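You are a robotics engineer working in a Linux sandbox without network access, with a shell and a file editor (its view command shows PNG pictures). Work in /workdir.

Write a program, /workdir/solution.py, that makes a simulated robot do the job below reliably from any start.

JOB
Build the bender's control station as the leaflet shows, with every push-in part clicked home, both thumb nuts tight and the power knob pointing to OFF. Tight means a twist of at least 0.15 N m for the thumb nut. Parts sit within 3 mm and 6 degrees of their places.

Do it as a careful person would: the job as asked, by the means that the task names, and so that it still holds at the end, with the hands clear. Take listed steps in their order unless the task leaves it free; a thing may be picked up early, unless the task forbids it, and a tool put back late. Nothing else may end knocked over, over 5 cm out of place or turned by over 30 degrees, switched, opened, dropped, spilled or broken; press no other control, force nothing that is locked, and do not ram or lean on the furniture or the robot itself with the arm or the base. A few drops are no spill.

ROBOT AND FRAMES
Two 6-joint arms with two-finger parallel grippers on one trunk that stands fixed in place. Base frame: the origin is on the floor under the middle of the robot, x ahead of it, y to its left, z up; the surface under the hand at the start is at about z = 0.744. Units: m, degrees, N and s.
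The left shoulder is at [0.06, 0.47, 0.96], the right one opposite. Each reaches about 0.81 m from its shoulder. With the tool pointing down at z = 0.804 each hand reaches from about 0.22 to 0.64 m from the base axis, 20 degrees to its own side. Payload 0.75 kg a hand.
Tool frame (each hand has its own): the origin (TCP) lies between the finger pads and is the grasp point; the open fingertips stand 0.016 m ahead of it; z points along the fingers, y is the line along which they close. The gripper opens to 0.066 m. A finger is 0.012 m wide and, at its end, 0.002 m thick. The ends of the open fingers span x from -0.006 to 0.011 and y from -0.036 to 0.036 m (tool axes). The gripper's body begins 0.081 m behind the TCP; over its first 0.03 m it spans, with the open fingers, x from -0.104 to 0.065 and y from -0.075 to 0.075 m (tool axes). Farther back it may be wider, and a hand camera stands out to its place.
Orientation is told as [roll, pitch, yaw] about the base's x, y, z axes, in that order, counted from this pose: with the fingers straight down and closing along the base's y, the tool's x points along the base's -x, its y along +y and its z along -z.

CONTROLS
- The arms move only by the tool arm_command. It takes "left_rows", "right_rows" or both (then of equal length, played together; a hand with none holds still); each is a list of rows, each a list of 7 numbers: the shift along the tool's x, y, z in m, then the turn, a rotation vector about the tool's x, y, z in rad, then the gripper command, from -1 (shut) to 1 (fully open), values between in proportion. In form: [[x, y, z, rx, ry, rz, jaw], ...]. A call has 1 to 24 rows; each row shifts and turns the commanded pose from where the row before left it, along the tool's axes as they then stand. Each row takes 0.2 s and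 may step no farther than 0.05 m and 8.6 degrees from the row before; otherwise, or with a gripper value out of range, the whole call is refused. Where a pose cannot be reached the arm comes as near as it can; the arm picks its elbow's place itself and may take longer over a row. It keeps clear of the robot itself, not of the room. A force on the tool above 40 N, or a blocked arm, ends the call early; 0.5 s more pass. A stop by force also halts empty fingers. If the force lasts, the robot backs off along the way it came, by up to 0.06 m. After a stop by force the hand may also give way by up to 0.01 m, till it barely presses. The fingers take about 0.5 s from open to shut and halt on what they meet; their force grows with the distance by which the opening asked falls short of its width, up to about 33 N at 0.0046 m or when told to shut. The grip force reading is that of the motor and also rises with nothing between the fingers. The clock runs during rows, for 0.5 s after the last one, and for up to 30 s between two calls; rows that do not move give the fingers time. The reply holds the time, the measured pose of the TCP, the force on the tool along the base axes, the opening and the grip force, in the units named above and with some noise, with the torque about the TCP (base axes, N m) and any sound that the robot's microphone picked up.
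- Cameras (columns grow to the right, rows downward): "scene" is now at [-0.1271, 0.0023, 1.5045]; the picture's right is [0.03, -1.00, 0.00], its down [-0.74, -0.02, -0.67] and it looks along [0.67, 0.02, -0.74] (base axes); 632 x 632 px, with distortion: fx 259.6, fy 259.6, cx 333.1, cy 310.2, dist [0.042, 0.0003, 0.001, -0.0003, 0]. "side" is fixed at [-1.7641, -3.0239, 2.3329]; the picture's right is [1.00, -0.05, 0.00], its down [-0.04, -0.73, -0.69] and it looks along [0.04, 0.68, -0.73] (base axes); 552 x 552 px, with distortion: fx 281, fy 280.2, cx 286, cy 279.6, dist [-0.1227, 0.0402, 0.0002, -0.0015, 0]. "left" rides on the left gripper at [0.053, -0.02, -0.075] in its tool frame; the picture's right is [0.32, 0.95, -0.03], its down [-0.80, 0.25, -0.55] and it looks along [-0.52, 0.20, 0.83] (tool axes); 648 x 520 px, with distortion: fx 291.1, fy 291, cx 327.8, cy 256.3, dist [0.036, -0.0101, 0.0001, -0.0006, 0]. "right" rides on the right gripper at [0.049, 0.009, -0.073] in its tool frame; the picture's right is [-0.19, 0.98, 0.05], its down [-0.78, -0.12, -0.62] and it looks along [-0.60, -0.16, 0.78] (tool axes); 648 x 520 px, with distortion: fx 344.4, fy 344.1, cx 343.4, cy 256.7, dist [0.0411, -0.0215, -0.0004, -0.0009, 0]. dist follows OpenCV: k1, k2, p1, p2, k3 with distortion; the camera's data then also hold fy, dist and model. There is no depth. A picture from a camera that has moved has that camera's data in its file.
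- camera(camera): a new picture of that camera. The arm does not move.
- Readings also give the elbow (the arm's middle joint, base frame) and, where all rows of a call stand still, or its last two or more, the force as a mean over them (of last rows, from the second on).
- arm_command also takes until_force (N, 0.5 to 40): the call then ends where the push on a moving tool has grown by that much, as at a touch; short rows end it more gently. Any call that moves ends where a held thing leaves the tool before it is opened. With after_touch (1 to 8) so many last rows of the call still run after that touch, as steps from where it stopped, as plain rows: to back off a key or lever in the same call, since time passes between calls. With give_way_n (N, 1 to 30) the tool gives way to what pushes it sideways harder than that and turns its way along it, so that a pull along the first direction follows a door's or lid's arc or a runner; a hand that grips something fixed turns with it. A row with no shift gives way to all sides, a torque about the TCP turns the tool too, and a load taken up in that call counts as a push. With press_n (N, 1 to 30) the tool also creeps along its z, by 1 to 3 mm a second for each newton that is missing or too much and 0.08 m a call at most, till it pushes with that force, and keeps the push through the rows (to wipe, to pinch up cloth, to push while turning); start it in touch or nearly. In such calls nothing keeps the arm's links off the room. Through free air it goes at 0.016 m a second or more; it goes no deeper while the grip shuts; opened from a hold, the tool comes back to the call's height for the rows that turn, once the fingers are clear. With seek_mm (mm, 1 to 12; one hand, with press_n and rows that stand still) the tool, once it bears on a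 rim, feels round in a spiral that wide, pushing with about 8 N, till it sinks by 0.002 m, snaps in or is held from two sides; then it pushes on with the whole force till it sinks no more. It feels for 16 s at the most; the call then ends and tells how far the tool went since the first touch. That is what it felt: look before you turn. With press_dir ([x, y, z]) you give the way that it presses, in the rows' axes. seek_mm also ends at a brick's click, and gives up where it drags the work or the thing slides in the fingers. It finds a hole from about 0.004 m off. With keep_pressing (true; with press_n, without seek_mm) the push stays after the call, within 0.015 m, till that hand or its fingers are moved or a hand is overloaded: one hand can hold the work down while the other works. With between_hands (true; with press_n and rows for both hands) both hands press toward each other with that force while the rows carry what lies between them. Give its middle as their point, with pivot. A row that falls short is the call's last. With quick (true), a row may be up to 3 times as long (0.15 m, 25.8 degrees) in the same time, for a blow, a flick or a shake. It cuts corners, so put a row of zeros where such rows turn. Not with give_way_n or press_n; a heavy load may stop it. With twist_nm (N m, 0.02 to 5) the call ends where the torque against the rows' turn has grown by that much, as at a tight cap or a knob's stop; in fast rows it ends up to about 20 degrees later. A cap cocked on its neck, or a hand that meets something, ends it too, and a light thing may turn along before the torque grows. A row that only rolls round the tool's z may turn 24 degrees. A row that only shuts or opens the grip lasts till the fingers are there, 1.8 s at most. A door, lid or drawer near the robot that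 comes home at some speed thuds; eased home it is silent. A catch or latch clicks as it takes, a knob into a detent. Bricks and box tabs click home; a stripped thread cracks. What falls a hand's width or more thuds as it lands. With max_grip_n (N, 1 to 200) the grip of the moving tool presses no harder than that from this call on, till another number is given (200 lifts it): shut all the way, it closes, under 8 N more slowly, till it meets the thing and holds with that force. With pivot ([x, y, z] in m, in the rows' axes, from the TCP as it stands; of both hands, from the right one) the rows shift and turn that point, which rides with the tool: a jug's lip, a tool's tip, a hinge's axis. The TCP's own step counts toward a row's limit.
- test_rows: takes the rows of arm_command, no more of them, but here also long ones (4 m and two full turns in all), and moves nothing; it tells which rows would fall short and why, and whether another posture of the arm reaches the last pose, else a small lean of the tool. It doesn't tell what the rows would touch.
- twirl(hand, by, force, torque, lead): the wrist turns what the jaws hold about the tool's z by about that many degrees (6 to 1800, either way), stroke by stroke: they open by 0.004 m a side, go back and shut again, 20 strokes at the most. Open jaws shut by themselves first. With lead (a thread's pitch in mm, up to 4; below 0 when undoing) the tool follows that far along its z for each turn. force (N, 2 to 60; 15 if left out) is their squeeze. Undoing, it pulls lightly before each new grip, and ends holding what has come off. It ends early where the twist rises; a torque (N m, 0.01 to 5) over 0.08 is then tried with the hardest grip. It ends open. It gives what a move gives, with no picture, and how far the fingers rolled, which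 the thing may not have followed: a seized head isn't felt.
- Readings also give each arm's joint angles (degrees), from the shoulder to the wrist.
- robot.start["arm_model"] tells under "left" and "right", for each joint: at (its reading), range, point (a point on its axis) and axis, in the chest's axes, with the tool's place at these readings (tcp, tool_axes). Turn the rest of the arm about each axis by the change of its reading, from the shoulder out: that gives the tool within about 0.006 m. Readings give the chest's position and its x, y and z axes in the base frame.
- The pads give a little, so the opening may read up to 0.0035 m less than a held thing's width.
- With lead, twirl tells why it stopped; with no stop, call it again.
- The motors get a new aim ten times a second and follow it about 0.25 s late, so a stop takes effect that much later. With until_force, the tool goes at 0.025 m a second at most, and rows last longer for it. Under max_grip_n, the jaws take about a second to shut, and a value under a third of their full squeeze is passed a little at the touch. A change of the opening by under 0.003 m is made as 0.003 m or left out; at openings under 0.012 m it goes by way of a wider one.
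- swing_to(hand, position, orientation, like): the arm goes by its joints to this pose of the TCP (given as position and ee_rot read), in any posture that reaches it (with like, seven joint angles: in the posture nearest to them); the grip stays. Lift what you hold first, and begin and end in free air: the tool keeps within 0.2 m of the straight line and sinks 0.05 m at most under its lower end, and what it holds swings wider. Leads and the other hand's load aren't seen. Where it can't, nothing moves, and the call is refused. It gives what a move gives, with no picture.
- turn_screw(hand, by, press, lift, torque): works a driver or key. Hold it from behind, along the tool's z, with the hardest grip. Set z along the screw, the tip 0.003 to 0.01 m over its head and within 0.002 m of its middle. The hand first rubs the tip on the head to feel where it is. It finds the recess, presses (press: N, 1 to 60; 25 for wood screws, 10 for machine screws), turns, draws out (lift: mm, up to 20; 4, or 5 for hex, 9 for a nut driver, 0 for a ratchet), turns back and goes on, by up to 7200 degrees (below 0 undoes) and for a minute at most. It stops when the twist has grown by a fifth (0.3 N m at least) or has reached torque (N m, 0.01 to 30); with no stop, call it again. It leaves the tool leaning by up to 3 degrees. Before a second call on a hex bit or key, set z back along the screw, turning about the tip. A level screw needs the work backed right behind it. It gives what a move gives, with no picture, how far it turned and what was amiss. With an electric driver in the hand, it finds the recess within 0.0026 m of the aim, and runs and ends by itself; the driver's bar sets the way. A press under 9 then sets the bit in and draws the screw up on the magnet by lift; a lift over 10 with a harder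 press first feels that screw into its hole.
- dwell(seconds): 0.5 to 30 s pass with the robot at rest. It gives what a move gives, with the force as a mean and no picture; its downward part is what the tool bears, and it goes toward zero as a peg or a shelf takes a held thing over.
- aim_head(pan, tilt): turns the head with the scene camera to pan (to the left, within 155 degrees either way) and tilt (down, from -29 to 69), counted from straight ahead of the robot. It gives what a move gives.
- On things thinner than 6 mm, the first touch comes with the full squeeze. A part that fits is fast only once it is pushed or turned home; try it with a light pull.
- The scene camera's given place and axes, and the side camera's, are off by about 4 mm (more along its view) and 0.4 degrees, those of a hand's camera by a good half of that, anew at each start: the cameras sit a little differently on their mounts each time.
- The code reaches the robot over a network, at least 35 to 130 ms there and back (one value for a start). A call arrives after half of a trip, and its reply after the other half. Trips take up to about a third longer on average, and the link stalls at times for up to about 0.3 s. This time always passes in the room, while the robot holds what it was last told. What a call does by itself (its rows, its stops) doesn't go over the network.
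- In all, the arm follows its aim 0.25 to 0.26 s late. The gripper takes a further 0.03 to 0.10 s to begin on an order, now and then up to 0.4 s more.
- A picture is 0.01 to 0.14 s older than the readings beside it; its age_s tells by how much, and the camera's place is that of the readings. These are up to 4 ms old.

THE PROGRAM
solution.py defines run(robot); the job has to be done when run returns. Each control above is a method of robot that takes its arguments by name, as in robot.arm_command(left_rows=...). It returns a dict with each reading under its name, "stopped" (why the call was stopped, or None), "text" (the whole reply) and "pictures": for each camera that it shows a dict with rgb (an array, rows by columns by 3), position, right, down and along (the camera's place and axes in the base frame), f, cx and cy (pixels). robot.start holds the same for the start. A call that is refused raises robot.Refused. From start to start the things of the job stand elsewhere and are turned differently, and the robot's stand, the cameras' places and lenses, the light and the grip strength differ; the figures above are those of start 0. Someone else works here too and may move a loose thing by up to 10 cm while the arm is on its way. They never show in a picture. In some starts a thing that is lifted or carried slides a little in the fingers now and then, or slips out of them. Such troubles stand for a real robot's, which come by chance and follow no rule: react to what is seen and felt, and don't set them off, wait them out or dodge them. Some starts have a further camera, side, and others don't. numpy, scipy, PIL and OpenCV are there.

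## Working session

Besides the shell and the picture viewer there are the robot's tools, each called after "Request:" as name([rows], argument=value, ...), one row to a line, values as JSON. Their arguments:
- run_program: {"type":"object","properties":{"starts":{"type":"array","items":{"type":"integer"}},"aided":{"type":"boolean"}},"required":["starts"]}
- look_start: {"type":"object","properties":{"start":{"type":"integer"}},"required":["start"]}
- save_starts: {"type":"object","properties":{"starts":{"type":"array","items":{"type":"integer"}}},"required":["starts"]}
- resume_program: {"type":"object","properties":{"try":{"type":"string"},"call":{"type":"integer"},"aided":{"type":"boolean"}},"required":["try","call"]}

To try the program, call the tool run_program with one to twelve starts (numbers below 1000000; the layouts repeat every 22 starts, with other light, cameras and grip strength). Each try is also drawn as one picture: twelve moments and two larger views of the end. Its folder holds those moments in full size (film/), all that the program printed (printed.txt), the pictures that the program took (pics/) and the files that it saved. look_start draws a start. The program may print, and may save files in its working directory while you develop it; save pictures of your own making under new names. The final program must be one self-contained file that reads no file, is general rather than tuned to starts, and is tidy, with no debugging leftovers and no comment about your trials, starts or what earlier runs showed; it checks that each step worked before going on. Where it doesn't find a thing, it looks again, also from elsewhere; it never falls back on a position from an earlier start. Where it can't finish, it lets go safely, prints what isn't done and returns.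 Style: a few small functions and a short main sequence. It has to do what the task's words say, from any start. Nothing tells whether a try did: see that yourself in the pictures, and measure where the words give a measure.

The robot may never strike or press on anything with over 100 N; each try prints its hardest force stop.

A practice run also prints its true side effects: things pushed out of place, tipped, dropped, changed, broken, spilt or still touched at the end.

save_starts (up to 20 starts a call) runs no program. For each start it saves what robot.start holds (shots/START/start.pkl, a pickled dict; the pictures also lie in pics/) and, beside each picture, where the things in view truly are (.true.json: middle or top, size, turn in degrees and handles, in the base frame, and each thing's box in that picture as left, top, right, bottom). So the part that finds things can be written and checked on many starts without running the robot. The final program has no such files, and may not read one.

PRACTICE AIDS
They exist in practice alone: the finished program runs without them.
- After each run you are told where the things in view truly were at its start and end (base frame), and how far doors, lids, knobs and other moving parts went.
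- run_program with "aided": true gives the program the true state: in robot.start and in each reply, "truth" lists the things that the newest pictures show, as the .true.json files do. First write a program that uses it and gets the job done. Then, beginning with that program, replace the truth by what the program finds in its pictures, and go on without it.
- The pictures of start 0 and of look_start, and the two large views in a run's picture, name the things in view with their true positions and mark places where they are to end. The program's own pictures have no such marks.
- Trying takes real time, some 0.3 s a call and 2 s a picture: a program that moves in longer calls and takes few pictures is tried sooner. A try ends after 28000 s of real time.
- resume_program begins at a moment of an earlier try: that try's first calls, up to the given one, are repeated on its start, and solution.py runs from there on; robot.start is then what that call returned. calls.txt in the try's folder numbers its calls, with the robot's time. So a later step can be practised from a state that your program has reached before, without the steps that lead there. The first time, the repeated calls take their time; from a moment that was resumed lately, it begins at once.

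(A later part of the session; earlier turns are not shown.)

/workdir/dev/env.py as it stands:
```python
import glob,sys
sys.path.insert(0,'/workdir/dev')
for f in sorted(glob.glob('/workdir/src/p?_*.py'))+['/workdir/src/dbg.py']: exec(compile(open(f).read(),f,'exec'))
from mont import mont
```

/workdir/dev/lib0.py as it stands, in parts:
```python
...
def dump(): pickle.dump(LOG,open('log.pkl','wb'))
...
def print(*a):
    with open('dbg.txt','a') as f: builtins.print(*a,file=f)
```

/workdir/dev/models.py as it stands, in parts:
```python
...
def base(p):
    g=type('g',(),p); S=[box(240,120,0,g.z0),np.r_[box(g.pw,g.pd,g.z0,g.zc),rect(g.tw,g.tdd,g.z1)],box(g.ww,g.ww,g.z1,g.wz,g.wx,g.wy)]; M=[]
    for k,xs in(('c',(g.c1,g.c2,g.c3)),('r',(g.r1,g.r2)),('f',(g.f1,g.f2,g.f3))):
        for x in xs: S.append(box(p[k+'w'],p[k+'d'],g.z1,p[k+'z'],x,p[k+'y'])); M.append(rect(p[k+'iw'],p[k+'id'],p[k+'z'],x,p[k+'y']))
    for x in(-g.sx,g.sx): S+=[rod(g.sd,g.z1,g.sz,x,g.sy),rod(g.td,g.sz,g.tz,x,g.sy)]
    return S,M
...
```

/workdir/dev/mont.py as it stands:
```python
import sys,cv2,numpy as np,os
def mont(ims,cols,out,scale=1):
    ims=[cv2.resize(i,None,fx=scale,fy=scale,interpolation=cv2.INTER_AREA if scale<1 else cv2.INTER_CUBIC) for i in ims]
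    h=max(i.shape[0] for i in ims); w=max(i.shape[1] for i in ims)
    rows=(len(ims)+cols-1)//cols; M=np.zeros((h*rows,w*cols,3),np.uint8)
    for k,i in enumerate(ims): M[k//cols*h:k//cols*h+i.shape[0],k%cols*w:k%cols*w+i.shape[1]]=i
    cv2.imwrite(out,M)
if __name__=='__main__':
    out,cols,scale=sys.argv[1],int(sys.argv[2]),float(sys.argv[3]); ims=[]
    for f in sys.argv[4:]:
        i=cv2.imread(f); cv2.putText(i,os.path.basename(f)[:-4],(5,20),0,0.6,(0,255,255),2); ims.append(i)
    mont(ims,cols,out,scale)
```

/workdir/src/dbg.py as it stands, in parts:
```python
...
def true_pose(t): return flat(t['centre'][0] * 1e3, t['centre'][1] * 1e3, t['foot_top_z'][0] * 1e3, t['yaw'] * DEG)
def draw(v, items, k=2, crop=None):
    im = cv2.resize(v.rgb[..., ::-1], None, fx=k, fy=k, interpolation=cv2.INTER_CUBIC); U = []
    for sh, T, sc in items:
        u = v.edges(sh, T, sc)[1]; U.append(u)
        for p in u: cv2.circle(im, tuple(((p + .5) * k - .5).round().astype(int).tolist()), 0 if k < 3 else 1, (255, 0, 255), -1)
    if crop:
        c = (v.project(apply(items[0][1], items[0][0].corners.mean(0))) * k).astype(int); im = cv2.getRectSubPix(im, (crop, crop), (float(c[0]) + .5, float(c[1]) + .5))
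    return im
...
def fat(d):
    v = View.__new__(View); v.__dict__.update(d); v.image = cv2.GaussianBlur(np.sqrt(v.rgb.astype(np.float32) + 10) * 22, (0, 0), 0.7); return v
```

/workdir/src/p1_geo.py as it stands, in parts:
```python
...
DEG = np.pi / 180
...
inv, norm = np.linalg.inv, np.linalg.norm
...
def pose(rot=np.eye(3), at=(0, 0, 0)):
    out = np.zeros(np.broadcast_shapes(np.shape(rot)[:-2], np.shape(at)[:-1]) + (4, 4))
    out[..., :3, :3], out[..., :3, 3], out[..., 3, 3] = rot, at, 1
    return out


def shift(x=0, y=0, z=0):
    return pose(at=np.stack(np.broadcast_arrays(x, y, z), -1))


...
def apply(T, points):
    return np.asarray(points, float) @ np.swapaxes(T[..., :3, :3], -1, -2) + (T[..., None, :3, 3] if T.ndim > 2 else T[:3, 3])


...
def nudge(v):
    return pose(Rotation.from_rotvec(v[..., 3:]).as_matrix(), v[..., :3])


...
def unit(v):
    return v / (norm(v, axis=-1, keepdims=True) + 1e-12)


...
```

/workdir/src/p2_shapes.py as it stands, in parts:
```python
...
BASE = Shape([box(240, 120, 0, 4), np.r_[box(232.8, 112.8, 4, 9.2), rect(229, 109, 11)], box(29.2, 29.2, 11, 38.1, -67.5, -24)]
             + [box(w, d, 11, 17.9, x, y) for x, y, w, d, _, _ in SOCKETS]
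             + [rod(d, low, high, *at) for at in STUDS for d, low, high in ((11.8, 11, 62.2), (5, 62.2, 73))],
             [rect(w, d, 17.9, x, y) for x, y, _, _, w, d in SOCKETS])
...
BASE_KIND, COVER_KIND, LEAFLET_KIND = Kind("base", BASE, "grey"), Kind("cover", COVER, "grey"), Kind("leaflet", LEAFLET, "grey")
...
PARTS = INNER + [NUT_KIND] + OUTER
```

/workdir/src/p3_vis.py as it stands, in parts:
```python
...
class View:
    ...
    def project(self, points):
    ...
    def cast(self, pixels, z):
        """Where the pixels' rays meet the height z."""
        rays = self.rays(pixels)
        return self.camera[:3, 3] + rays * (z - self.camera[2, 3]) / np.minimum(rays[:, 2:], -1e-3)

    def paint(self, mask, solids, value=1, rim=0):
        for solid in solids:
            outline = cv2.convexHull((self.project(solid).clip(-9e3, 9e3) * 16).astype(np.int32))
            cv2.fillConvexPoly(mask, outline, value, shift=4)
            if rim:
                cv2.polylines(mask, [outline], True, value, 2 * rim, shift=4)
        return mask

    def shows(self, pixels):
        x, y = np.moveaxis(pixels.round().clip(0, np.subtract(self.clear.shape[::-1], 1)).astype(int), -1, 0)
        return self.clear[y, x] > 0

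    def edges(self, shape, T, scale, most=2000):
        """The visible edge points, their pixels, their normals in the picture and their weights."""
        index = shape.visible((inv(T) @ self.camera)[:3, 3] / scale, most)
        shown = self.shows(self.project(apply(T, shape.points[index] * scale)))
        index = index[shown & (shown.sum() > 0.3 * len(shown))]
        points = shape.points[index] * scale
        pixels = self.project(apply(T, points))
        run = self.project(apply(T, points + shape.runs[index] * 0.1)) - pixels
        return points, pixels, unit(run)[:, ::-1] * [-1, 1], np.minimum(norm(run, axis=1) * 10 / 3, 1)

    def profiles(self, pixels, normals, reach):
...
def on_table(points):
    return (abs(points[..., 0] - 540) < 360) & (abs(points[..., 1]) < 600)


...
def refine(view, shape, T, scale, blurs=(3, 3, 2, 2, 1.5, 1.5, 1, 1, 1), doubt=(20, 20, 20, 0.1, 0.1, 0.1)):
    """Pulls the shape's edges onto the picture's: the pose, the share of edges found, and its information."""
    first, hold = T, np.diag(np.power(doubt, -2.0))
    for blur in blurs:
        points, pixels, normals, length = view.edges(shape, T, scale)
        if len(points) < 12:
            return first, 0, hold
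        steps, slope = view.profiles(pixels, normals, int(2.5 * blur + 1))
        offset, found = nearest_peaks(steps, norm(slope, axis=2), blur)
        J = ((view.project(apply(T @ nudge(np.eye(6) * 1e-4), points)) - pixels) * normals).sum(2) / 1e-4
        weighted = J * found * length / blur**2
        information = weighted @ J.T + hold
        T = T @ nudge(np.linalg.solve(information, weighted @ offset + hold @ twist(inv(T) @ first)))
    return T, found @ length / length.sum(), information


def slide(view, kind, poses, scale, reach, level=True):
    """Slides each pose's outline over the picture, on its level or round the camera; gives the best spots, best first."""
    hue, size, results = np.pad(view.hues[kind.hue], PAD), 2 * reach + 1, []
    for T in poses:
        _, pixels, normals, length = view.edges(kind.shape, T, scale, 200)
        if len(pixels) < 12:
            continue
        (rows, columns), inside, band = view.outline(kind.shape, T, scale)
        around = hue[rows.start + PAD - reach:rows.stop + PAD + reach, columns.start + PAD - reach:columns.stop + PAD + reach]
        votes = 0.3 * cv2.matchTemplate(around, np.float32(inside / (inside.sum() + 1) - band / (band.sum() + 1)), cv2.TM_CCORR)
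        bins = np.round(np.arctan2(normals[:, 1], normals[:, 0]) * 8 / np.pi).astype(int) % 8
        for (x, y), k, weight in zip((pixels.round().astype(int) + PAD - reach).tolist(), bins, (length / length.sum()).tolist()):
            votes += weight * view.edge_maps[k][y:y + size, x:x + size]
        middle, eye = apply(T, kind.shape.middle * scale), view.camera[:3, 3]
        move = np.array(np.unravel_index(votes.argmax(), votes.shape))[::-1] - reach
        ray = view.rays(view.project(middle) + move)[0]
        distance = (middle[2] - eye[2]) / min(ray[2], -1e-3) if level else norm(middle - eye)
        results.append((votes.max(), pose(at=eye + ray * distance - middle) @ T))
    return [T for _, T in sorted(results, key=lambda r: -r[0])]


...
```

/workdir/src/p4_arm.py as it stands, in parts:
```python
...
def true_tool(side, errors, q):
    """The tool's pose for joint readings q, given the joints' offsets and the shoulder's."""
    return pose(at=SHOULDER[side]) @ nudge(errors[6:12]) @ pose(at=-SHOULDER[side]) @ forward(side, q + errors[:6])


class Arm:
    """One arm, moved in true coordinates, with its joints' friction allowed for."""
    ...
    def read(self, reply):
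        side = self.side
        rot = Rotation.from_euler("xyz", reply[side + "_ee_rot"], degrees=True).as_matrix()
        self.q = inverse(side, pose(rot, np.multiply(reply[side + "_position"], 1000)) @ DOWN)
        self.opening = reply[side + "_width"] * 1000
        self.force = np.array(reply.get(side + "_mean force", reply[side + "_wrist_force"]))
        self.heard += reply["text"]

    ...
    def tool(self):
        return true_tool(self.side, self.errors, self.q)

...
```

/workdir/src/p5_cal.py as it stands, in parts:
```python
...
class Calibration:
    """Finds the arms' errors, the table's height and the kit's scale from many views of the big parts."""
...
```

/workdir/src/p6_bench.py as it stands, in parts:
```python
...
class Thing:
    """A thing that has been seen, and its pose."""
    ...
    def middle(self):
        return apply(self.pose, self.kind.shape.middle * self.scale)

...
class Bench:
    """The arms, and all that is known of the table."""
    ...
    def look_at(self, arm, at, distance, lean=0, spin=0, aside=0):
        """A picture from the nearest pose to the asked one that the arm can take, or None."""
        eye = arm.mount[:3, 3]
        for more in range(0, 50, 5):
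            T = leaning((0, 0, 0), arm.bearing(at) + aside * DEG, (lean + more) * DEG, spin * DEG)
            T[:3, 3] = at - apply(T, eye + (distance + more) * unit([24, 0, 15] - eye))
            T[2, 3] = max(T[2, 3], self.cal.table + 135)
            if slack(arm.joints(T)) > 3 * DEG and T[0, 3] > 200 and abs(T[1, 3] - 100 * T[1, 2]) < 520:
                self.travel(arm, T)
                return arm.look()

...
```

Request:
run_program(starts=[48,50,45,51,56,57,58,59], aided=true)

```text
start 48: the program ran to its end; ended at 242 s after 121 calls; force stops 0; side effects: none; picture: runs/029_start48/film.png
truly, at the start (base frame, m): control station base middle [0.472, 0.18, 0.785], turned -69.0 degrees; control station cover middle [0.583, 0.371, 0.784], turned -83.0 degrees; plug-in relay middle [0.673, 0.155, 0.769], turned -97.0 degrees; plug-in relay middle [0.636, 0.01, 0.769], turned -80.0 degrees; fuse carrier middle [0.539, -0.038, 0.763], turned -98.0 degrees; fuse carrier middle [0.382, 0.313, 0.763], turned 66.0 degrees; fuse carrier middle [0.45, 0.516, 0.763], turned 146.0 degrees; green contact block middle [0.389, -0.105, 0.766], turned -57.0 degrees; green contact block middle [0.477, -0.099, 0.766], turned -72.0 degrees; red contact block middle [0.391, -0.012, 0.766], turned -95.0 degrees; green button cap middle [0.493, -0.138, 0.758], turned -30.0 degrees; black button cap middle [0.715, -0.189, 0.758], turned -85.0 degrees; stop button cap middle [0.459, -0.215, 0.763], turned -98.0 degrees; power knob middle [0.593, -0.115, 0.762], turned -56.0 degrees; pilot bulb middle [0.667, -0.067, 0.758], turned -64.0 degrees; lamp lens middle [0.624, -0.066, 0.759], turned -89.0 degrees
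truly, at the end (base frame, m): control station base middle [0.472, 0.18, 0.785], turned -69.0 degrees; control station cover middle [0.583, 0.371, 0.784], turned -83.0 degrees; plug-in relay middle [0.673, 0.155, 0.769], turned -97.0 degrees; plug-in relay middle [0.636, 0.01, 0.769], turned -80.0 degrees; fuse carrier middle [0.539, -0.038, 0.763], turned -98.0 degrees; fuse carrier middle [0.382, 0.313, 0.763], turned 66.0 degrees; fuse carrier middle [0.45, 0.516, 0.763], turned 146.0 degrees; green contact block middle [0.389, -0.105, 0.766], turned -57.0 degrees; green contact block middle [0.477, -0.099, 0.766], turned -72.0 degrees; red contact block middle [0.391, -0.012, 0.766], turned -95.0 degrees; green button cap middle [0.493, -0.138, 0.758], turned -30.0 degrees; black button cap middle [0.715, -0.189, 0.758], turned -85.0 degrees; stop button cap middle [0.459, -0.215, 0.763], turned -98.0 degrees; power knob middle [0.593, -0.115, 0.762], turned -56.0 degrees; lamp lens middle [0.624, -0.066, 0.759], turned -89.0 degrees; thumb nut middle [0.332, 0.307, 0.755], turned -72.0 degrees

start 50: the program ran to its end; ended at 218 s after 113 calls; force stops 0; side effects: none; picture: runs/029_start50/film.png
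truly, at the start (base frame, m): control station base middle [0.455, -0.076, 0.785], turned -108.0 degrees; control station cover middle [0.666, 0.202, 0.784], turned -97.0 degrees; plug-in relay middle [0.619, -0.266, 0.771], turned -136.0 degrees; plug-in relay middle [0.428, -0.289, 0.771], turned 130.0 degrees; fuse carrier middle [0.497, 0.289, 0.765], turned -46.0 degrees; fuse carrier middle [0.494, -0.3, 0.765], turned -122.0 degrees; fuse carrier middle [0.366, -0.267, 0.765], turned 122.0 degrees; green contact block middle [0.481, -0.343, 0.768], turned 78.0 degrees; green contact block middle [0.616, -0.36, 0.768], turned 140.0 degrees; red contact block middle [0.563, -0.225, 0.768], turned -81.0 degrees; green button cap middle [0.255, -0.426, 0.761], turned -77.0 degrees; black button cap middle [0.543, -0.474, 0.761], turned -78.0 degrees; stop button cap middle [0.622, -0.416, 0.765], turned -69.0 degrees; power knob middle [0.525, -0.392, 0.764], turned -107.0 degrees; pilot bulb middle [0.418, 0.114, 0.76], turned -88.0 degrees; lamp lens middle [0.514, -0.26, 0.761], turned -66.0 degrees
truly, at the end (base frame, m): control station base middle [0.455, -0.076, 0.785], turned -108.0 degrees; control station cover middle [0.666, 0.202, 0.784], turned -97.0 degrees; plug-in relay middle [0.619, -0.266, 0.771], turned -136.0 degrees; plug-in relay middle [0.428, -0.289, 0.771], turned 130.0 degrees; fuse carrier middle [0.497, 0.289, 0.765], turned -46.0 degrees; fuse carrier middle [0.494, -0.3, 0.765], turned -122.0 degrees; fuse carrier middle [0.366, -0.267, 0.765], turned 122.0 degrees; green contact block middle [0.481, -0.343, 0.768], turned 78.0 degrees; green contact block middle [0.616, -0.36, 0.768], turned 140.0 degrees; red contact block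 middle [0.563, -0.225, 0.768], turned -81.0 degrees; green button cap middle [0.255, -0.426, 0.761], turned -77.0 degrees; black button cap middle [0.543, -0.474, 0.761], turned -78.0 degrees; stop button cap middle [0.622, -0.416, 0.765], turned -69.0 degrees; power knob middle [0.525, -0.392, 0.764], turned -107.0 degrees; pilot bulb middle [0.418, 0.114, 0.76], turned -88.0 degrees; lamp lens middle [0.514, -0.26, 0.761], turned -66.0 degrees

start 45: the program ran to its end; ended at 234 s after 117 calls; force stops 0; side effects: none; picture: runs/029_start45/film.png
truly, at the start (base frame, m): control station base middle [0.448, 0.147, 0.78], turned -79.0 degrees; control station cover middle [0.508, 0.462, 0.778], turned -87.0 degrees; plug-in relay middle [0.552, -0.142, 0.763], turned -60.0 degrees; plug-in relay middle [0.623, -0.101, 0.763], turned -89.0 degrees; fuse carrier middle [0.533, -0.055, 0.757], turned -53.0 degrees; fuse carrier middle [0.415, -0.032, 0.757], turned 108.0 degrees; fuse carrier middle [0.703, -0.219, 0.757], turned 5.0 degrees; green contact block middle [0.572, -0.086, 0.761], turned 105.0 degrees; green contact block middle [0.638, -0.184, 0.761], turned 35.0 degrees; red contact block middle [0.372, -0.07, 0.761], turned -106.0 degrees; green button cap middle [0.47, -0.203, 0.752], turned -64.0 degrees; black button cap middle [0.518, -0.111, 0.752], turned -89.0 degrees; stop button cap middle [0.435, -0.095, 0.757], turned -64.0 degrees; power knob middle [0.57, 0.009, 0.756], turned -100.0 degrees; pilot bulb middle [0.374, 0.375, 0.752], turned -71.0 degrees; lamp lens middle [0.249, 0.48, 0.753], turned -86.0 degrees
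truly, at the end (base frame, m): control station base middle [0.448, 0.147, 0.78], turned -79.0 degrees; control station cover middle [0.508, 0.462, 0.778], turned -87.0 degrees; plug-in relay middle [0.552, -0.142, 0.763], turned -60.0 degrees; plug-in relay middle [0.623, -0.101, 0.763], turned -89.0 degrees; fuse carrier middle [0.533, -0.055, 0.757], turned -53.0 degrees; fuse carrier middle [0.415, -0.032, 0.757], turned 108.0 degrees; fuse carrier middle [0.703, -0.219, 0.757], turned 5.0 degrees; green contact block middle [0.572, -0.086, 0.761], turned 105.0 degrees; green contact block middle [0.638, -0.184, 0.761], turned 35.0 degrees; red contact block middle [0.372, -0.07, 0.761], turned -106.0 degrees; green button cap middle [0.47, -0.203, 0.752], turned -64.0 degrees; black button cap middle [0.518, -0.111, 0.752], turned -89.0 degrees; stop button cap middle [0.435, -0.095, 0.757], turned -64.0 degrees; power knob middle [0.57, 0.009, 0.756], turned -100.0 degrees; pilot bulb middle [0.374, 0.375, 0.752], turned -71.0 degrees; lamp lens middle [0.249, 0.48, 0.753], turned -86.0 degrees

start 51: the program ran to its end; ended at 222 s after 115 calls; force stops 0; side effects: none; picture: runs/029_start51/film.png
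truly, at the start (base frame, m): control station base middle [0.473, -0.016, 0.77], turned -52.0 degrees; control station cover middle [0.613, 0.245, 0.768], turned -80.0 degrees; plug-in relay middle [0.284, -0.174, 0.755], turned -158.0 degrees; plug-in relay middle [0.346, -0.202, 0.755], turned -41.0 degrees; fuse carrier middle [0.317, -0.342, 0.75], turned -19.0 degrees; fuse carrier middle [0.432, -0.344, 0.75], turned -28.0 degrees; fuse carrier middle [0.564, -0.32, 0.75], turned -72.0 degrees; green contact block middle [0.597, -0.215, 0.752], turned -1.0 degrees; green contact block middle [0.545, -0.436, 0.752], turned 73.0 degrees; red contact block middle [0.54, -0.27, 0.752], turned -129.0 degrees; green button cap middle [0.396, -0.431, 0.745], turned -140.0 degrees; black button cap middle [0.485, -0.266, 0.745], turned -126.0 degrees; stop button cap middle [0.473, -0.202, 0.75], turned -123.0 degrees; power knob middle [0.664, -0.264, 0.749], turned -106.0 degrees; pilot bulb middle [0.485, 0.286, 0.744], turned -116.0 degrees; lamp lens middle [0.473, 0.328, 0.746], turned -131.0 degrees
truly, at the end (base frame, m): control station base middle [0.473, -0.016, 0.77], turned -52.0 degrees; control station cover middle [0.613, 0.245, 0.768], turned -80.0 degrees; plug-in relay middle [0.284, -0.174, 0.755], turned -158.0 degrees; plug-in relay middle [0.346, -0.202, 0.755], turned -41.0 degrees; fuse carrier middle [0.317, -0.342, 0.75], turned -19.0 degrees; fuse carrier middle [0.432, -0.344, 0.75], turned -28.0 degrees; fuse carrier middle [0.564, -0.32, 0.75], turned -72.0 degrees; green contact block middle [0.597, -0.215, 0.752], turned -1.0 degrees; green contact block middle [0.545, -0.436, 0.752], turned 73.0 degrees; red contact block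 middle [0.54, -0.27, 0.752], turned -129.0 degrees; green button cap middle [0.396, -0.431, 0.745], turned -140.0 degrees; black button cap middle [0.485, -0.266, 0.745], turned -126.0 degrees; stop button cap middle [0.473, -0.202, 0.75], turned -123.0 degrees; power knob middle [0.664, -0.264, 0.749], turned -106.0 degrees; pilot bulb middle [0.485, 0.286, 0.744], turned -116.0 degrees; lamp lens middle [0.473, 0.328, 0.746], turned -131.0 degrees

start 56: the program ran to its end; ended at 220 s after 112 calls; force stops 0; side effects: none; picture: runs/029_start56/film.png
truly, at the start (base frame, m): control station base middle [0.528, 0.019, 0.787], turned -62.0 degrees; control station cover middle [0.622, 0.376, 0.786], turned -88.0 degrees; plug-in relay middle [0.68, -0.095, 0.771], turned -67.0 degrees; plug-in relay middle [0.668, -0.179, 0.771], turned -84.0 degrees; fuse carrier middle [0.542, -0.221, 0.766], turned 112.0 degrees; fuse carrier middle [0.484, -0.164, 0.766], turned -46.0 degrees; fuse carrier middle [0.526, 0.326, 0.766], turned -167.0 degrees; green contact block middle [0.467, 0.416, 0.769], turned 123.0 degrees; green contact block middle [0.624, -0.225, 0.769], turned -116.0 degrees; red contact block middle [0.618, -0.178, 0.769], turned 49.0 degrees; green button cap middle [0.486, -0.254, 0.761], turned -83.0 degrees; black button cap middle [0.35, -0.273, 0.761], turned -113.0 degrees; stop button cap middle [0.373, -0.148, 0.766], turned -45.0 degrees; power knob middle [0.568, -0.157, 0.765], turned -101.0 degrees; pilot bulb middle [0.732, -0.32, 0.76], turned -111.0 degrees; lamp lens middle [0.615, -0.265, 0.762], turned -76.0 degrees
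truly, at the end (base frame, m): control station base middle [0.528, 0.019, 0.787], turned -62.0 degrees; control station cover middle [0.622, 0.376, 0.786], turned -88.0 degrees; plug-in relay middle [0.68, -0.095, 0.771], turned -67.0 degrees; plug-in relay middle [0.668, -0.179, 0.771], turned -84.0 degrees; fuse carrier middle [0.542, -0.221, 0.766], turned 112.0 degrees; fuse carrier middle [0.484, -0.164, 0.766], turned -46.0 degrees; fuse carrier middle [0.526, 0.326, 0.766], turned -167.0 degrees; green contact block middle [0.467, 0.416, 0.769], turned 123.0 degrees; green contact block middle [0.624, -0.225, 0.769], turned -116.0 degrees; red contact block middle [0.618, -0.178, 0.769], turned 49.0 degrees; green button cap middle [0.486, -0.254, 0.761], turned -83.0 degrees; black button cap middle [0.35, -0.273, 0.761], turned -113.0 degrees; stop button cap middle [0.373, -0.148, 0.766], turned -45.0 degrees; power knob middle [0.568, -0.157, 0.765], turned -101.0 degrees; pilot bulb middle [0.732, -0.32, 0.76], turned -111.0 degrees; lamp lens middle [0.615, -0.265, 0.762], turned -76.0 degrees

start 57: the program ran to its end; ended at 223 s after 113 calls; force stops 0; side effects: none; picture: runs/029_start57/film.png
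truly, at the start (base frame, m): control station base middle [0.559, -0.007, 0.769], turned -88.0 degrees; control station cover middle [0.61, 0.307, 0.768], turned -98.0 degrees; plug-in relay middle [0.454, -0.46, 0.755], turned 159.0 degrees; plug-in relay middle [0.351, -0.267, 0.755], turned -166.0 degrees; fuse carrier middle [0.455, -0.319, 0.749], turned 83.0 degrees; fuse carrier middle [0.488, -0.258, 0.749], turned -50.0 degrees; fuse carrier middle [0.47, 0.299, 0.749], turned 156.0 degrees; green contact block middle [0.608, -0.272, 0.752], turned 88.0 degrees; green contact block middle [0.622, -0.223, 0.752], turned -8.0 degrees; red contact block middle [0.641, -0.343, 0.752], turned -41.0 degrees; green button cap middle [0.339, -0.421, 0.745], turned -129.0 degrees; black button cap middle [0.489, -0.157, 0.745], turned -97.0 degrees; stop button cap middle [0.542, -0.231, 0.749], turned -103.0 degrees; power knob middle [0.361, -0.102, 0.748], turned -97.0 degrees; lamp lens middle [0.425, 0.313, 0.746], turned -88.0 degrees; thumb nut middle [0.426, 0.103, 0.742], turned -57.0 degrees
truly, at the end (base frame, m): control station base middle [0.559, -0.007, 0.769], turned -88.0 degrees; control station cover middle [0.61, 0.307, 0.768], turned -98.0 degrees; plug-in relay middle [0.454, -0.46, 0.755], turned 159.0 degrees; plug-in relay middle [0.351, -0.267, 0.755], turned -166.0 degrees; fuse carrier middle [0.455, -0.319, 0.749], turned 83.0 degrees; fuse carrier middle [0.488, -0.258, 0.749], turned -50.0 degrees; fuse carrier middle [0.47, 0.299, 0.749], turned 156.0 degrees; green contact block middle [0.608, -0.272, 0.752], turned 88.0 degrees; green contact block middle [0.622, -0.223, 0.752], turned -8.0 degrees; red contact block middle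 [0.641, -0.343, 0.752], turned -41.0 degrees; green button cap middle [0.339, -0.421, 0.745], turned -129.0 degrees; black button cap middle [0.489, -0.157, 0.745], turned -97.0 degrees; stop button cap middle [0.542, -0.231, 0.749], turned -103.0 degrees; power knob middle [0.361, -0.102, 0.748], turned -97.0 degrees; pilot bulb middle [0.363, -0.354, 0.744], turned -83.0 degrees; lamp lens middle [0.425, 0.313, 0.746], turned -88.0 degrees

start 58: the program ran to its end; ended at 217 s after 110 calls; force stops 0; side effects: none; picture: runs/029_start58/film.png
truly, at the start (base frame, m): control station base middle [0.533, -0.057, 0.776], turned -81.0 degrees; control station cover middle [0.608, 0.261, 0.775], turned -89.0 degrees; plug-in relay middle [0.664, -0.228, 0.76], turned -42.0 degrees; plug-in relay middle [0.616, -0.304, 0.76], turned -64.0 degrees; fuse carrier middle [0.626, -0.391, 0.754], turned 32.0 degrees; fuse carrier middle [0.533, -0.344, 0.754], turned -81.0 degrees; fuse carrier middle [0.609, -0.243, 0.754], turned -29.0 degrees; green contact block middle [0.523, -0.298, 0.757], turned -88.0 degrees; green contact block middle [0.34, -0.382, 0.757], turned 64.0 degrees; red contact block middle [0.379, -0.269, 0.757], turned 89.0 degrees; green button cap middle [0.423, -0.313, 0.749], turned -51.0 degrees; black button cap middle [0.379, 0.056, 0.749], turned -72.0 degrees; stop button cap middle [0.717, -0.312, 0.754], turned -128.0 degrees; power knob middle [0.562, -0.406, 0.753], turned -101.0 degrees; pilot bulb middle [0.451, -0.412, 0.748], turned -67.0 degrees; lamp lens middle [0.425, 0.18, 0.75], turned -66.0 degrees
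truly, at the end (base frame, m): control station base middle [0.533, -0.057, 0.776], turned -81.0 degrees; control station cover middle [0.608, 0.261, 0.775], turned -89.0 degrees; plug-in relay middle [0.664, -0.228, 0.76], turned -42.0 degrees; plug-in relay middle [0.616, -0.304, 0.76], turned -64.0 degrees; fuse carrier middle [0.626, -0.391, 0.754], turned 32.0 degrees; fuse carrier middle [0.533, -0.344, 0.754], turned -81.0 degrees; fuse carrier middle [0.609, -0.243, 0.754], turned -29.0 degrees; green contact block middle [0.523, -0.298, 0.757], turned -88.0 degrees; green contact block middle [0.34, -0.382, 0.757], turned 64.0 degrees; red contact block middle [0.379, -0.269, 0.757], turned 89.0 degrees; green button cap middle [0.423, -0.313, 0.749], turned -51.0 degrees; black button cap middle [0.379, 0.056, 0.749], turned -72.0 degrees; stop button cap middle [0.717, -0.312, 0.754], turned -128.0 degrees; power knob middle [0.562, -0.406, 0.753], turned -101.0 degrees; pilot bulb middle [0.451, -0.412, 0.748], turned -67.0 degrees; lamp lens middle [0.425, 0.18, 0.75], turned -66.0 degrees

start 59: the program ran to its end; ended at 192 s after 102 calls; force stops 0; side effects: none; picture: runs/029_start59/film.png
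truly, at the start (base frame, m): control station base middle [0.479, -0.065, 0.773], turned -96.0 degrees; control station cover middle [0.629, 0.202, 0.772], turned -77.0 degrees; plug-in relay middle [0.566, -0.224, 0.758], turned -57.0 degrees; plug-in relay middle [0.497, -0.309, 0.758], turned -18.0 degrees; fuse carrier middle [0.485, -0.221, 0.753], turned -136.0 degrees; fuse carrier middle [0.42, -0.203, 0.753], turned -93.0 degrees; fuse carrier middle [0.274, -0.252, 0.753], turned 107.0 degrees; green contact block middle [0.559, -0.343, 0.756], turned -76.0 degrees; green contact block middle [0.462, -0.263, 0.756], turned 77.0 degrees; red contact block middle [0.35, -0.26, 0.756], turned -89.0 degrees; green button cap middle [0.447, -0.375, 0.748], turned -142.0 degrees; black button cap middle [0.501, 0.269, 0.748], turned -108.0 degrees; stop button cap middle [0.643, -0.323, 0.753], turned -119.0 degrees; power knob middle [0.617, -0.377, 0.752], turned -124.0 degrees; pilot bulb middle [0.361, 0.216, 0.747], turned -105.0 degrees; lamp lens middle [0.338, -0.336, 0.749], turned -107.0 degrees
truly, at the end (base frame, m): control station base middle [0.479, -0.065, 0.773], turned -96.0 degrees; control station cover middle [0.629, 0.202, 0.772], turned -77.0 degrees; plug-in relay middle [0.566, -0.224, 0.758], turned -57.0 degrees; plug-in relay middle [0.497, -0.309, 0.758], turned -18.0 degrees; fuse carrier middle [0.485, -0.221, 0.753], turned -136.0 degrees; fuse carrier middle [0.42, -0.203, 0.753], turned -93.0 degrees; fuse carrier middle [0.274, -0.252, 0.753], turned 107.0 degrees; green contact block middle [0.559, -0.343, 0.756], turned -76.0 degrees; green contact block middle [0.462, -0.263, 0.756], turned 77.0 degrees; red contact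 block middle [0.35, -0.26, 0.756], turned -89.0 degrees; green button cap middle [0.447, -0.375, 0.748], turned -142.0 degrees; stop button cap middle [0.643, -0.323, 0.753], turned -119.0 degrees; power knob middle [0.617, -0.377, 0.752], turned -124.0 degrees; pilot bulb middle [0.361, 0.216, 0.747], turned -105.0 degrees; lamp lens middle [0.338, -0.336, 0.749], turned -107.0 degrees; thumb nut middle [0.404, 0.118, 0.745], turned -117.0 degrees
```

```bash
cd /workdir/runs; cat 029_start48/dbg.txt; for d in 029*; do echo $d $(grep -o 'score ....' $d/dbg.txt | cut -c8-); tail -n 3 $d/dbg.txt; done
```

```text
[4] leaflet [763.48 145.3  744.     0.     0.   -69.65] 1.0 1.0506350211475697
[4] cover [590.94 380.91 744.    -0.    -0.   -82.95] 1.0500000000000003 1.268361306518957
[4] base [479.94 187.98 744.    -0.     0.   -69.21] 1.0500000000000003 1.0488052422178606
[7] right (280, 25, 0, 0) score 0.75 [-1.57  0.66  5.25  0.16 -2.18 -1.69] scale 1.017 table 746.9
[9] right (260, 30, 40, 0) score 0.78 [-1.57  1.61  0.34  0.02  0.05 -0.08] scale 1.045 table 741.3
[11] right (250, 35, 0, 35) score 0.78 [-0.75 -0.96 -2.22 -0.55  0.01 -0.21] scale 1.037 table 745.6
[13] right (260, 35, -45, -35) score 0.77 [-0.49  0.37  0.3   0.09 -0.03  0.12] scale 1.037 table 745.9
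[15] right (250, 30, -40, 0) score 0.76 [ 0.28 -0.15 -0.45 -0.06  0.04 -0.02] scale 1.040 table 745.1
[17] right (250, 35, 0, -35) score 0.78 [ 0.07 -0.15 -0.18  0.04 -0.1   0.06] scale 1.040 table 745.5
[19] right (250, 35, 60, 35) score 0.72 [ 0.29  0.36 -0.14  0.17  0.01  0.07] scale 1.041 table 745.1
[21] right (230, 20, 0, 0) score 0.76 [-0.02 -0.12 -0.16  0.   -0.03 -0.04] scale 1.041 table 745.2
[25] left (280, 25, 0, 0) score 0.55 [ 25.22 -22.62  -3.77  -2.14  -1.43  -0.47] scale 1.041 table 742.2
[27] left (260, 30, 40, 0) score 0.76 [-3.89  3.12  8.22  0.04  1.5   0.42] scale 1.039 table 750.7
[30] left (250, 35, 0, 35) score 0.73 [ 3.81  6.91  8.03  0.21 -1.24  1.62] scale 1.040 table 745.5
[33] left (260, 35, -45, -35) score 0.75 [-1.29  1.61 -0.92 -0.    0.22  0.09] scale 1.038 table 746.3
[35] left (250, 30, -40, 0) score 0.75 [-0.28  0.46  0.33  0.04  0.1   0.05] scale 1.038 table 746.2
[38] left (250, 35, 0, -35) score 0.76 [-0.56  0.45  0.04  0.11 -0.09  0.09] scale 1.037 table 746.6
[41] left (250, 35, 60, 35) score 0.75 [-0.23 -0.05  0.39 -0.02  0.19 -0.1 ] scale 1.037 table 746.7
[43] left (230, 20, 0, 0) score 0.76 [-0.11  0.26  0.41 -0.01  0.05  0.04] scale 1.037 table 746.8
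[45] left (260, 10, 0, 0) score 0.81 [-11.61  -6.25   2.32  -0.05  -0.06  -0.11] scale 1.036 table 746.9
[47] left (250, 30, 30, 30) score 0.80 [ 0.47  0.06 -0.2   0.11 -0.17 -0.04] scale 1.036 table 746.9
[49] left (250, 30, -30, -30) score 0.81 [-0.01 -0.02  0.12  0.06 -0.24  0.04] scale 1.036 table 746.9
[121] [-3.31  2.76 -0.24  0.    0.   -0.56]
[121] [-4.2   3.4  -0.07  0.    0.   -0.01]
[121] [39.07  2.62  3.69  1.98  1.75  1.61  1.85  2.68  0.71  2.34  1.94  1.37  1.48  1.35  2.13  1.99  1.06  2.24  1.35] 15
029_start45 .33 .81 .80 .79 .79 .78 .77 .76 .48 .57 .78 .78 .85 .79 .83 .83 .82 .81 .82
[117] [ 4.24  6.88 -0.11  0.    0.    1.05]
[117] [-0.96  8.43 -0.38  0.    0.    1.12]
[117] [22.25  2.02  4.79  3.45  1.84  2.91  2.25  1.86  2.91  1.75  2.02  1.59  2.36  2.8   2.27  1.77  1.2 ] 14
029_start48 .75 .78 .78 .77 .76 .78 .72 .76 .55 .76 .73 .75 .75 .76 .75 .76 .81 .80 .81
[121] [-3.31  2.76 -0.24  0.    0.   -0.56]
[121] [-4.2   3.4  -0.07  0.    0.   -0.01]
[121] [39.07  2.62  3.69  1.98  1.75  1.61  1.85  2.68  0.71  2.34  1.94  1.37  1.48  1.35  2.13  1.99  1.06  2.24  1.35] 15
029_start50 .82 .82 .84 .83 .83 .82 .80 .78 .71 .71 .74 .67 .70 .72 .72 .69 .69 .70 .71
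[113] [0.15 3.52 0.74 0.   0.   0.38]
[113] [-1.74  5.85  0.11  0.    0.    0.81]
[113] [3.78 3.56 3.1  2.04 2.64 2.48 1.44 3.79 2.26 1.01 1.77 2.91 2.71 1.96 1.93 1.69 1.92 1.5  1.94] 14
029_start51 .77 .76 .73 .77 .76 .74 .76 .76 .75 .75 .71 .75 .74 .76 .74 .76 .79 .78 .82
[115] [3.41 2.14 0.16 0.   0.   0.37]
[115] [1.66 2.35 0.14 0.   0.   0.1 ]
[115] [4.18 3.14 2.72 2.95 2.94 2.4  1.19 5.94 3.03 3.61 1.64 8.43 2.32 2.48 2.6  2.08 2.69 2.59 6.33] 15
029_start56 .78 .77 .77 .81 .79 .81 .78 .77 .81 .81 .82 .75 .78 .82 .81 .79 .82 .83 .82
[112] [ 7.18 -2.18  0.56  0.    0.   -0.56]
[112] [ 8.4  -3.01  0.36  0.    0.   -0.45]
[112] [3.37 5.23 2.17 4.94 1.59 1.79 4.11 3.17 1.75 2.75 3.13 5.33 2.02 2.43 3.05 1.1  4.65 1.72 2.99] 15
029_start57 .80 .80 .79 .83 .80 .81 .79 .79 .72 .72 .74 .69 .72 .70 .75 .71 .75 .75 .73
[113] [ 3.03 -2.53  3.11  0.    0.   -0.54]
[113] [ 2.75 -1.71  2.54  0.    0.   -0.61]
[113] [2.5  4.08 2.03 2.2  1.01 3.25 2.89 3.21 4.33 2.46 2.65 4.36 2.24 1.56 1.61 1.34 2.49 2.77 2.93] 15
029_start58 .74 .75 .74 .75 .75 .75 .72 .73 .55 .83 .80 .79 .83 .82 .83 .81 .83 .84 .85
[110] [-2.4   0.19  1.42  0.    0.    0.25]
[110] [-2.56  0.15  0.87  0.    0.    0.53]
[110] [50.08  2.12  1.4   3.13  3.1   2.59  1.42  1.65  2.23  2.92  2.21  1.08  2.25  1.09  1.58  1.88  1.56  2.12  1.67] 14
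029_start59 .27 .20 .16 .15 .18 .17 .14 .15 .18 .79 .78 .81
[102] [148.88 338.48   7.    -0.     0.   -80.2 ]
[102] [-4.99 -6.88 -1.53  0.    0.   -0.82]
[102] [1.07 1.15 1.1 ] 15
```

```bash
cd /workdir/runs; head -4 029_start59/dbg.txt; sed -n '4,5p;12,14p' 029_start45/dbg.txt;  sed -n '12,13p' 029_start58/dbg.txt; cat >> /workdir/dev/env.py <<'EOF'
def load(run):
    D=pickle.load(open(f'/workdir/runs/{run}/D.pkl','rb')); arms=[]
    for s in D['arms']:
        a=Arm.__new__(Arm); a.__dict__.update(s); arms.append(a)
    cal=Calibration(arms); cal.__dict__.update(D['cal']); cal.sightings=dict(zip(arms,D['sight']))
    b=Bench.__new__(Bench); b.arms=arms; b.cal=cal
    b.leaflet,b.cover,b.base=[Thing(k,*x) for k,x in zip((LEAFLET_KIND,COVER_KIND,BASE_KIND),D['big'])]
    views=[]
    for tag,d,tr in D['data']:
        v=fat(d); v.tag=tag; v.truth=tr
        if tag!='scene':
            v.arm=a=arms[v.side=='right']; v.camera0=v.camera; v.tool=true_tool(a.side,a.errors,v.q); v.camera=v.tool@nudge(a.errors[12:])@a.mount
        views.append(v)
    return b,views,D['tr']
EOF
cat > /workdir/dev/t2.py <<'EOF'
exec(open('/workdir/dev/env.py').read())
ims=[]
b,V,_=load('029_start59'); v=V[0]; u=(v.project((600,80,800))*2).astype(int); ims.append(draw(v,[(t.kind.shape,t.pose,t.scale) for t in (b.leaflet,b.cover,b.base)],2)[u[1]-280:u[1]+200,u[0]-320:u[0]+320])
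for s,i in ((45,1),(45,9),(58,9)):
    b,V,_=load(f'029_start{s}'); v=V[i]; p=v.project(b.base.middle); v.camera=v.camera0; print(p-v.project(b.base.middle), v.arm.errors[:6]/DEG); ims.append(draw(v,[(BASE,b.base.pose,b.cal.scale)],1))
mont(ims,2,'/workdir/v/a.png',.8)
EOF
OMP_NUM_THREADS=1 python3 /workdir/dev/t2.py
```

```text
[4] leaflet [ 735.85 -186.74  744.     -0.      0.    -95.84] 1.0500000000000003 0.9584184032296659
[4] cover [634.16 210.38 744.    -0.     0.   -77.24] 1.0 1.0914689153811072
[4] base [ 627.88  273.48  744.     -0.     -0.   -176.2 ] 1.1 0.2871953594534814
[7] right (280, 25, 0, 0) score 0.27 [173.39  75.42 -15.32   0.36  -1.43  -1.41] scale 1.050 table 744.0
[6] right (280, 25, 0, 0) score 0.33 [  0.69 -11.13 -17.26  -0.3    3.96   0.15] scale 1.075 table 744.0
[8] right (260, 30, 40, 0) score 0.81 [  4.61 -25.1  -15.42  -1.67   4.09  -1.07] scale 1.036 table 750.6
[24] left (280, 25, 0, 0) score 0.48 [-35.19   7.18  11.19  -1.68   4.07   5.14] scale 1.078 table 740.3
[26] left (260, 30, 40, 0) score 0.57 [-26.75   9.81   7.13  -1.18  -0.23   5.8 ] scale 1.077 table 741.2
[29] left (250, 35, 0, 35) score 0.78 [ -2.71   7.61 -12.83   0.56   2.5   -1.25] scale 1.072 table 741.8
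[23] left (280, 25, 0, 0) score 0.55 [ 17.69 -17.61  -6.31  -2.4   -0.36  -2.53] scale 1.070 table 736.2
[25] left (260, 30, 40, 0) score 0.83 [-11.48  -2.2    6.87   2.72  -0.89  -0.32] scale 1.069 table 736.7
[-23.14 -34.75] [ 1.84  0.   -0.45 -3.33 -3.38  0.64]
[-12.79   1.14] [-0.09  0.31  0.11 -2.44  0.37 -0.91]
[-0.97 12.06] [-0.62  0.6  -0.21  2.26  1.12 -0.15]
```

View /workdir/v/a.png

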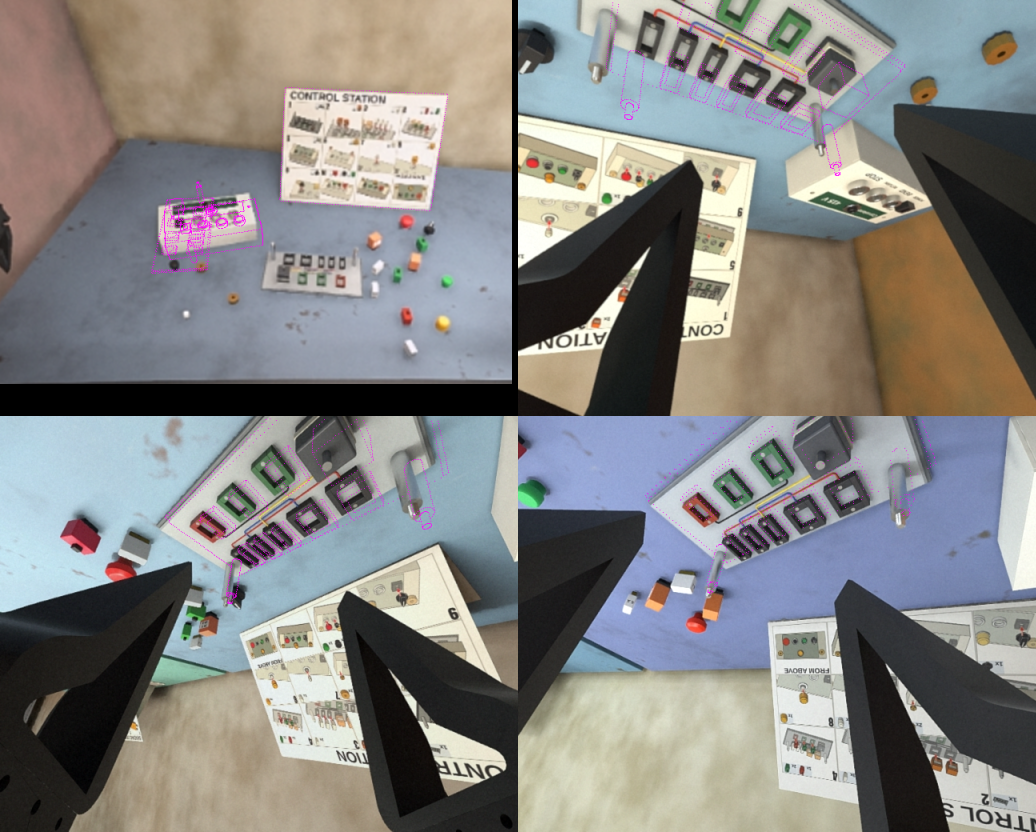

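```bash
cd /workdir/src; python3 - <<'EOF'
s=open('p3_vis.py').read()
s=s.replace('''        """The visible edge points, their pixels, their normals in the picture and their weights."""''','''        """The edge points in view, their pixels, normals in the picture and weights, and their share of all."""''')
s=s.replace("index = index[shown & (shown.sum() > 0.3 * len(shown))]","index = index[shown]")
s=s.replace("np.minimum(norm(run, axis=1) * 10 / 3, 1)\n","np.minimum(norm(run, axis=1) * 10 / 3, 1), len(index) / max(len(shown), 1)\n")
s=s.replace("points, pixels, normals, length = view.edges","points, pixels, normals, length, _ = view.edges")
s=s.replace('''        _, pixels, normals, length = view.edges(kind.shape, T, scale, 200)
        if len(pixels) < 12:''','''        _, pixels, normals, length, share = view.edges(kind.shape, T, scale, 200)
        if share < 0.2:''')
s=s.replace("results.append((votes.max(),","results.append((votes.max() * min(share + 0.2, 1),")
open('p3_vis.py','w').write(s)
s=open('p6_bench.py').read()
s=s.replace('''            T[:3, 3] = at - apply(T, eye + (distance + more) * unit([24, 0, 15] - eye))
            T[2, 3] = max(T[2, 3], self.cal.table + 135)
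''','''            gaze, T[:3, 3] = apply(T, unit([14, 0, 15] - eye)), at - apply(T, eye)
            T[:3, 3] -= gaze * max(distance + more, (self.cal.table + 135 - T[2, 3]) / max(-gaze[2], 0.3))
''')
open('p6_bench.py','w').write(s)
EOF
cat >> /workdir/dev/env.py <<'EOF'
KIND={k.name:k for k in PARTS}; KIND['plug-in relay']=KIND['relay']
RUNS=[f'029_start{s}' for s in (45,48,50,51,56,57,58)]
def true_things(b,V):
    tr=[]
    for v in V: tr+=[t for t in v.truth if 'centre' in t and all(t['centre']!=u['centre'] for u in tr)]
    M=b.base.pose@inv([true_pose(t) for t in tr if 'station base' in t['name']][0])
    return [Thing(KIND[t['name']],M@true_pose(t)@shift(y=-KIND[t['name']].shape.middle[1]),b.cal.scale) for t in tr if 'station' not in t['name']]
EOF
cat > /workdir/dev/t3.py <<'EOF'
exec(open('/workdir/dev/env.py').read())
R=[]; ims=[]
for r in RUNS:
    b,V,_=load(r); TT=true_things(b,V); print(r,len(TT)); best={}
    for v in V[1:]:
        if v.tag not in('close','sweep'): continue
        lab=np.zeros(v.clear.shape,np.uint8); fit={}
        for i,t in enumerate(TT):
            T=t.pose
            if v.shows(v.project(t.middle)) and norm(t.middle-v.camera[:3,3])<330:
                T,s,_=refine(v,t.kind.shape,T,t.scale,doubt=(3,3,.5,.002,.002,.05))
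                if s>.55: fit[i]=T
        allt=[(99,t,t.pose) for t in (b.leaflet,b.cover,b.base)]+[(i+1,t,fit.get(i,t.pose)) for i,t in enumerate(TT)]
        for i,t,T in sorted(allt,key=lambda x:-norm(x[1].middle-v.camera[:3,3])):
            if apply(inv(v.camera),t.middle)[2]>20: v.paint(lab,[apply(T,x*t.scale) for x in t.kind.shape.solids],i)
        lab[v.clear==0]=200
        yy,xx=np.indices(lab.shape); P=v.cast(np.c_[xx.ravel(),yy.ravel()],744).reshape(*lab.shape,3)
        tab=(cv2.erode(np.uint8(lab==0),np.ones((15,15)))>0)&on_table(P)
        L=2*np.log(v.image)
        if tab.sum()<1000: continue
        u=np.median(L[tab],0); rng=np.random.default_rng(0)
        x=L[tab]; R.append((r,v.side,'table',u,x[rng.choice(len(x),1500)]))
        for i in fit:
            m=cv2.erode(np.uint8(lab==i+1),np.ones((5,5)))>0
            if m.sum()>60: x=L[m]; R.append((r,v.side,TT[i].kind.name,u,x[rng.choice(len(x),150)]))
            if m.sum()>best.get(TT[i].kind.name,(0,))[0]: best[TT[i].kind.name]=(m.sum(),cv2.getRectSubPix(v.rgb[...,::-1].copy(),(110,110),tuple(v.project(TT[i].middle))))
    ims+=[best[k.name][1] if k.name in best else np.zeros((110,110,3),np.uint8) for k in PARTS]
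pickle.dump(R,open('/workdir/dev/pix.pkl','wb')); mont(ims,11,'/workdir/v/a.png')
for n in ['table']+[k.name for k in PARTS]:
    M=np.array([np.r_[np.median(x,0),u] for _,_,k,u,x in R if k==n]); f=np.c_[M[:,0]-M[:,1],M[:,1]-M[:,2],M[:,:3].max(1)-M[:,3:].max(1),(M[:,0]-M[:,2])-(M[:,3]-M[:,5])]
    print(f'{n:20s}',len(M),*np.percentile(f,[2,50,98],axis=0).T)
EOF
OMP_NUM_THREADS=1 python3 /workdir/dev/t3.py
```

```text
029_start45 14
029_start48 15
029_start50 14
029_start51 15
029_start56 15
029_start57 15
029_start58 14
table                228 [-0.19 -0.11 -0.  ] [-0.29 -0.1  -0.  ] [-0.01 -0.    0.02] [-0.01 -0.    0.01]
relay                98 [0.1  0.37 0.64] [0.12 0.46 1.06] [-0.28  0.05  0.53] [0.43 1.11 1.64]
fuse carrier         136 [-0.03 -0.    0.11] [-0.04  0.02  0.11] [-0.41  0.17  0.51] [0.15 0.29 0.42]
green contact block  109 [-0.98 -0.78 -0.47] [0.36 0.59 0.87] [-0.68 -0.36  0.02] [-0.21  0.1   0.29]
red contact block    55 [0.68 1.17 1.46] [-0.38 -0.12  0.19] [-0.48 -0.01  0.33] [0.84 1.26 1.69]
thumb nut            18 [-0.02  0.2   0.47] [0.02 0.67 0.79] [-0.29  0.21  0.71] [0.27 1.17 1.38]
pilot bulb           32 [-0.01  0.    0.12] [-0.01  0.01  0.15] [0.05 0.29 0.66] [0.16 0.3  0.35]
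lamp lens            45 [-0.02  0.24  0.5 ] [0.35 0.94 2.7 ] [-0.06  0.25  0.73] [0.51 1.47 3.41]
power knob           63 [-0.08 -0.02  0.05] [-0.13 -0.03  0.06] [-1.39 -0.98 -0.53] [0.04 0.18 0.32]
green button cap     40 [-1.14 -0.89 -0.36] [0.28 0.71 0.84] [-0.19  0.05  0.27] [-0.15  0.03  0.26]
black button cap     44 [-0.07  0.02  0.07] [-0.13  0.01  0.09] [-1.26 -0.99 -0.71] [0.07 0.27 0.38]
stop button cap      52 [0.58 1.23 1.54] [-0.41  0.16  0.32] [-0.    0.21  0.45] [0.64 1.56 2.04]
```

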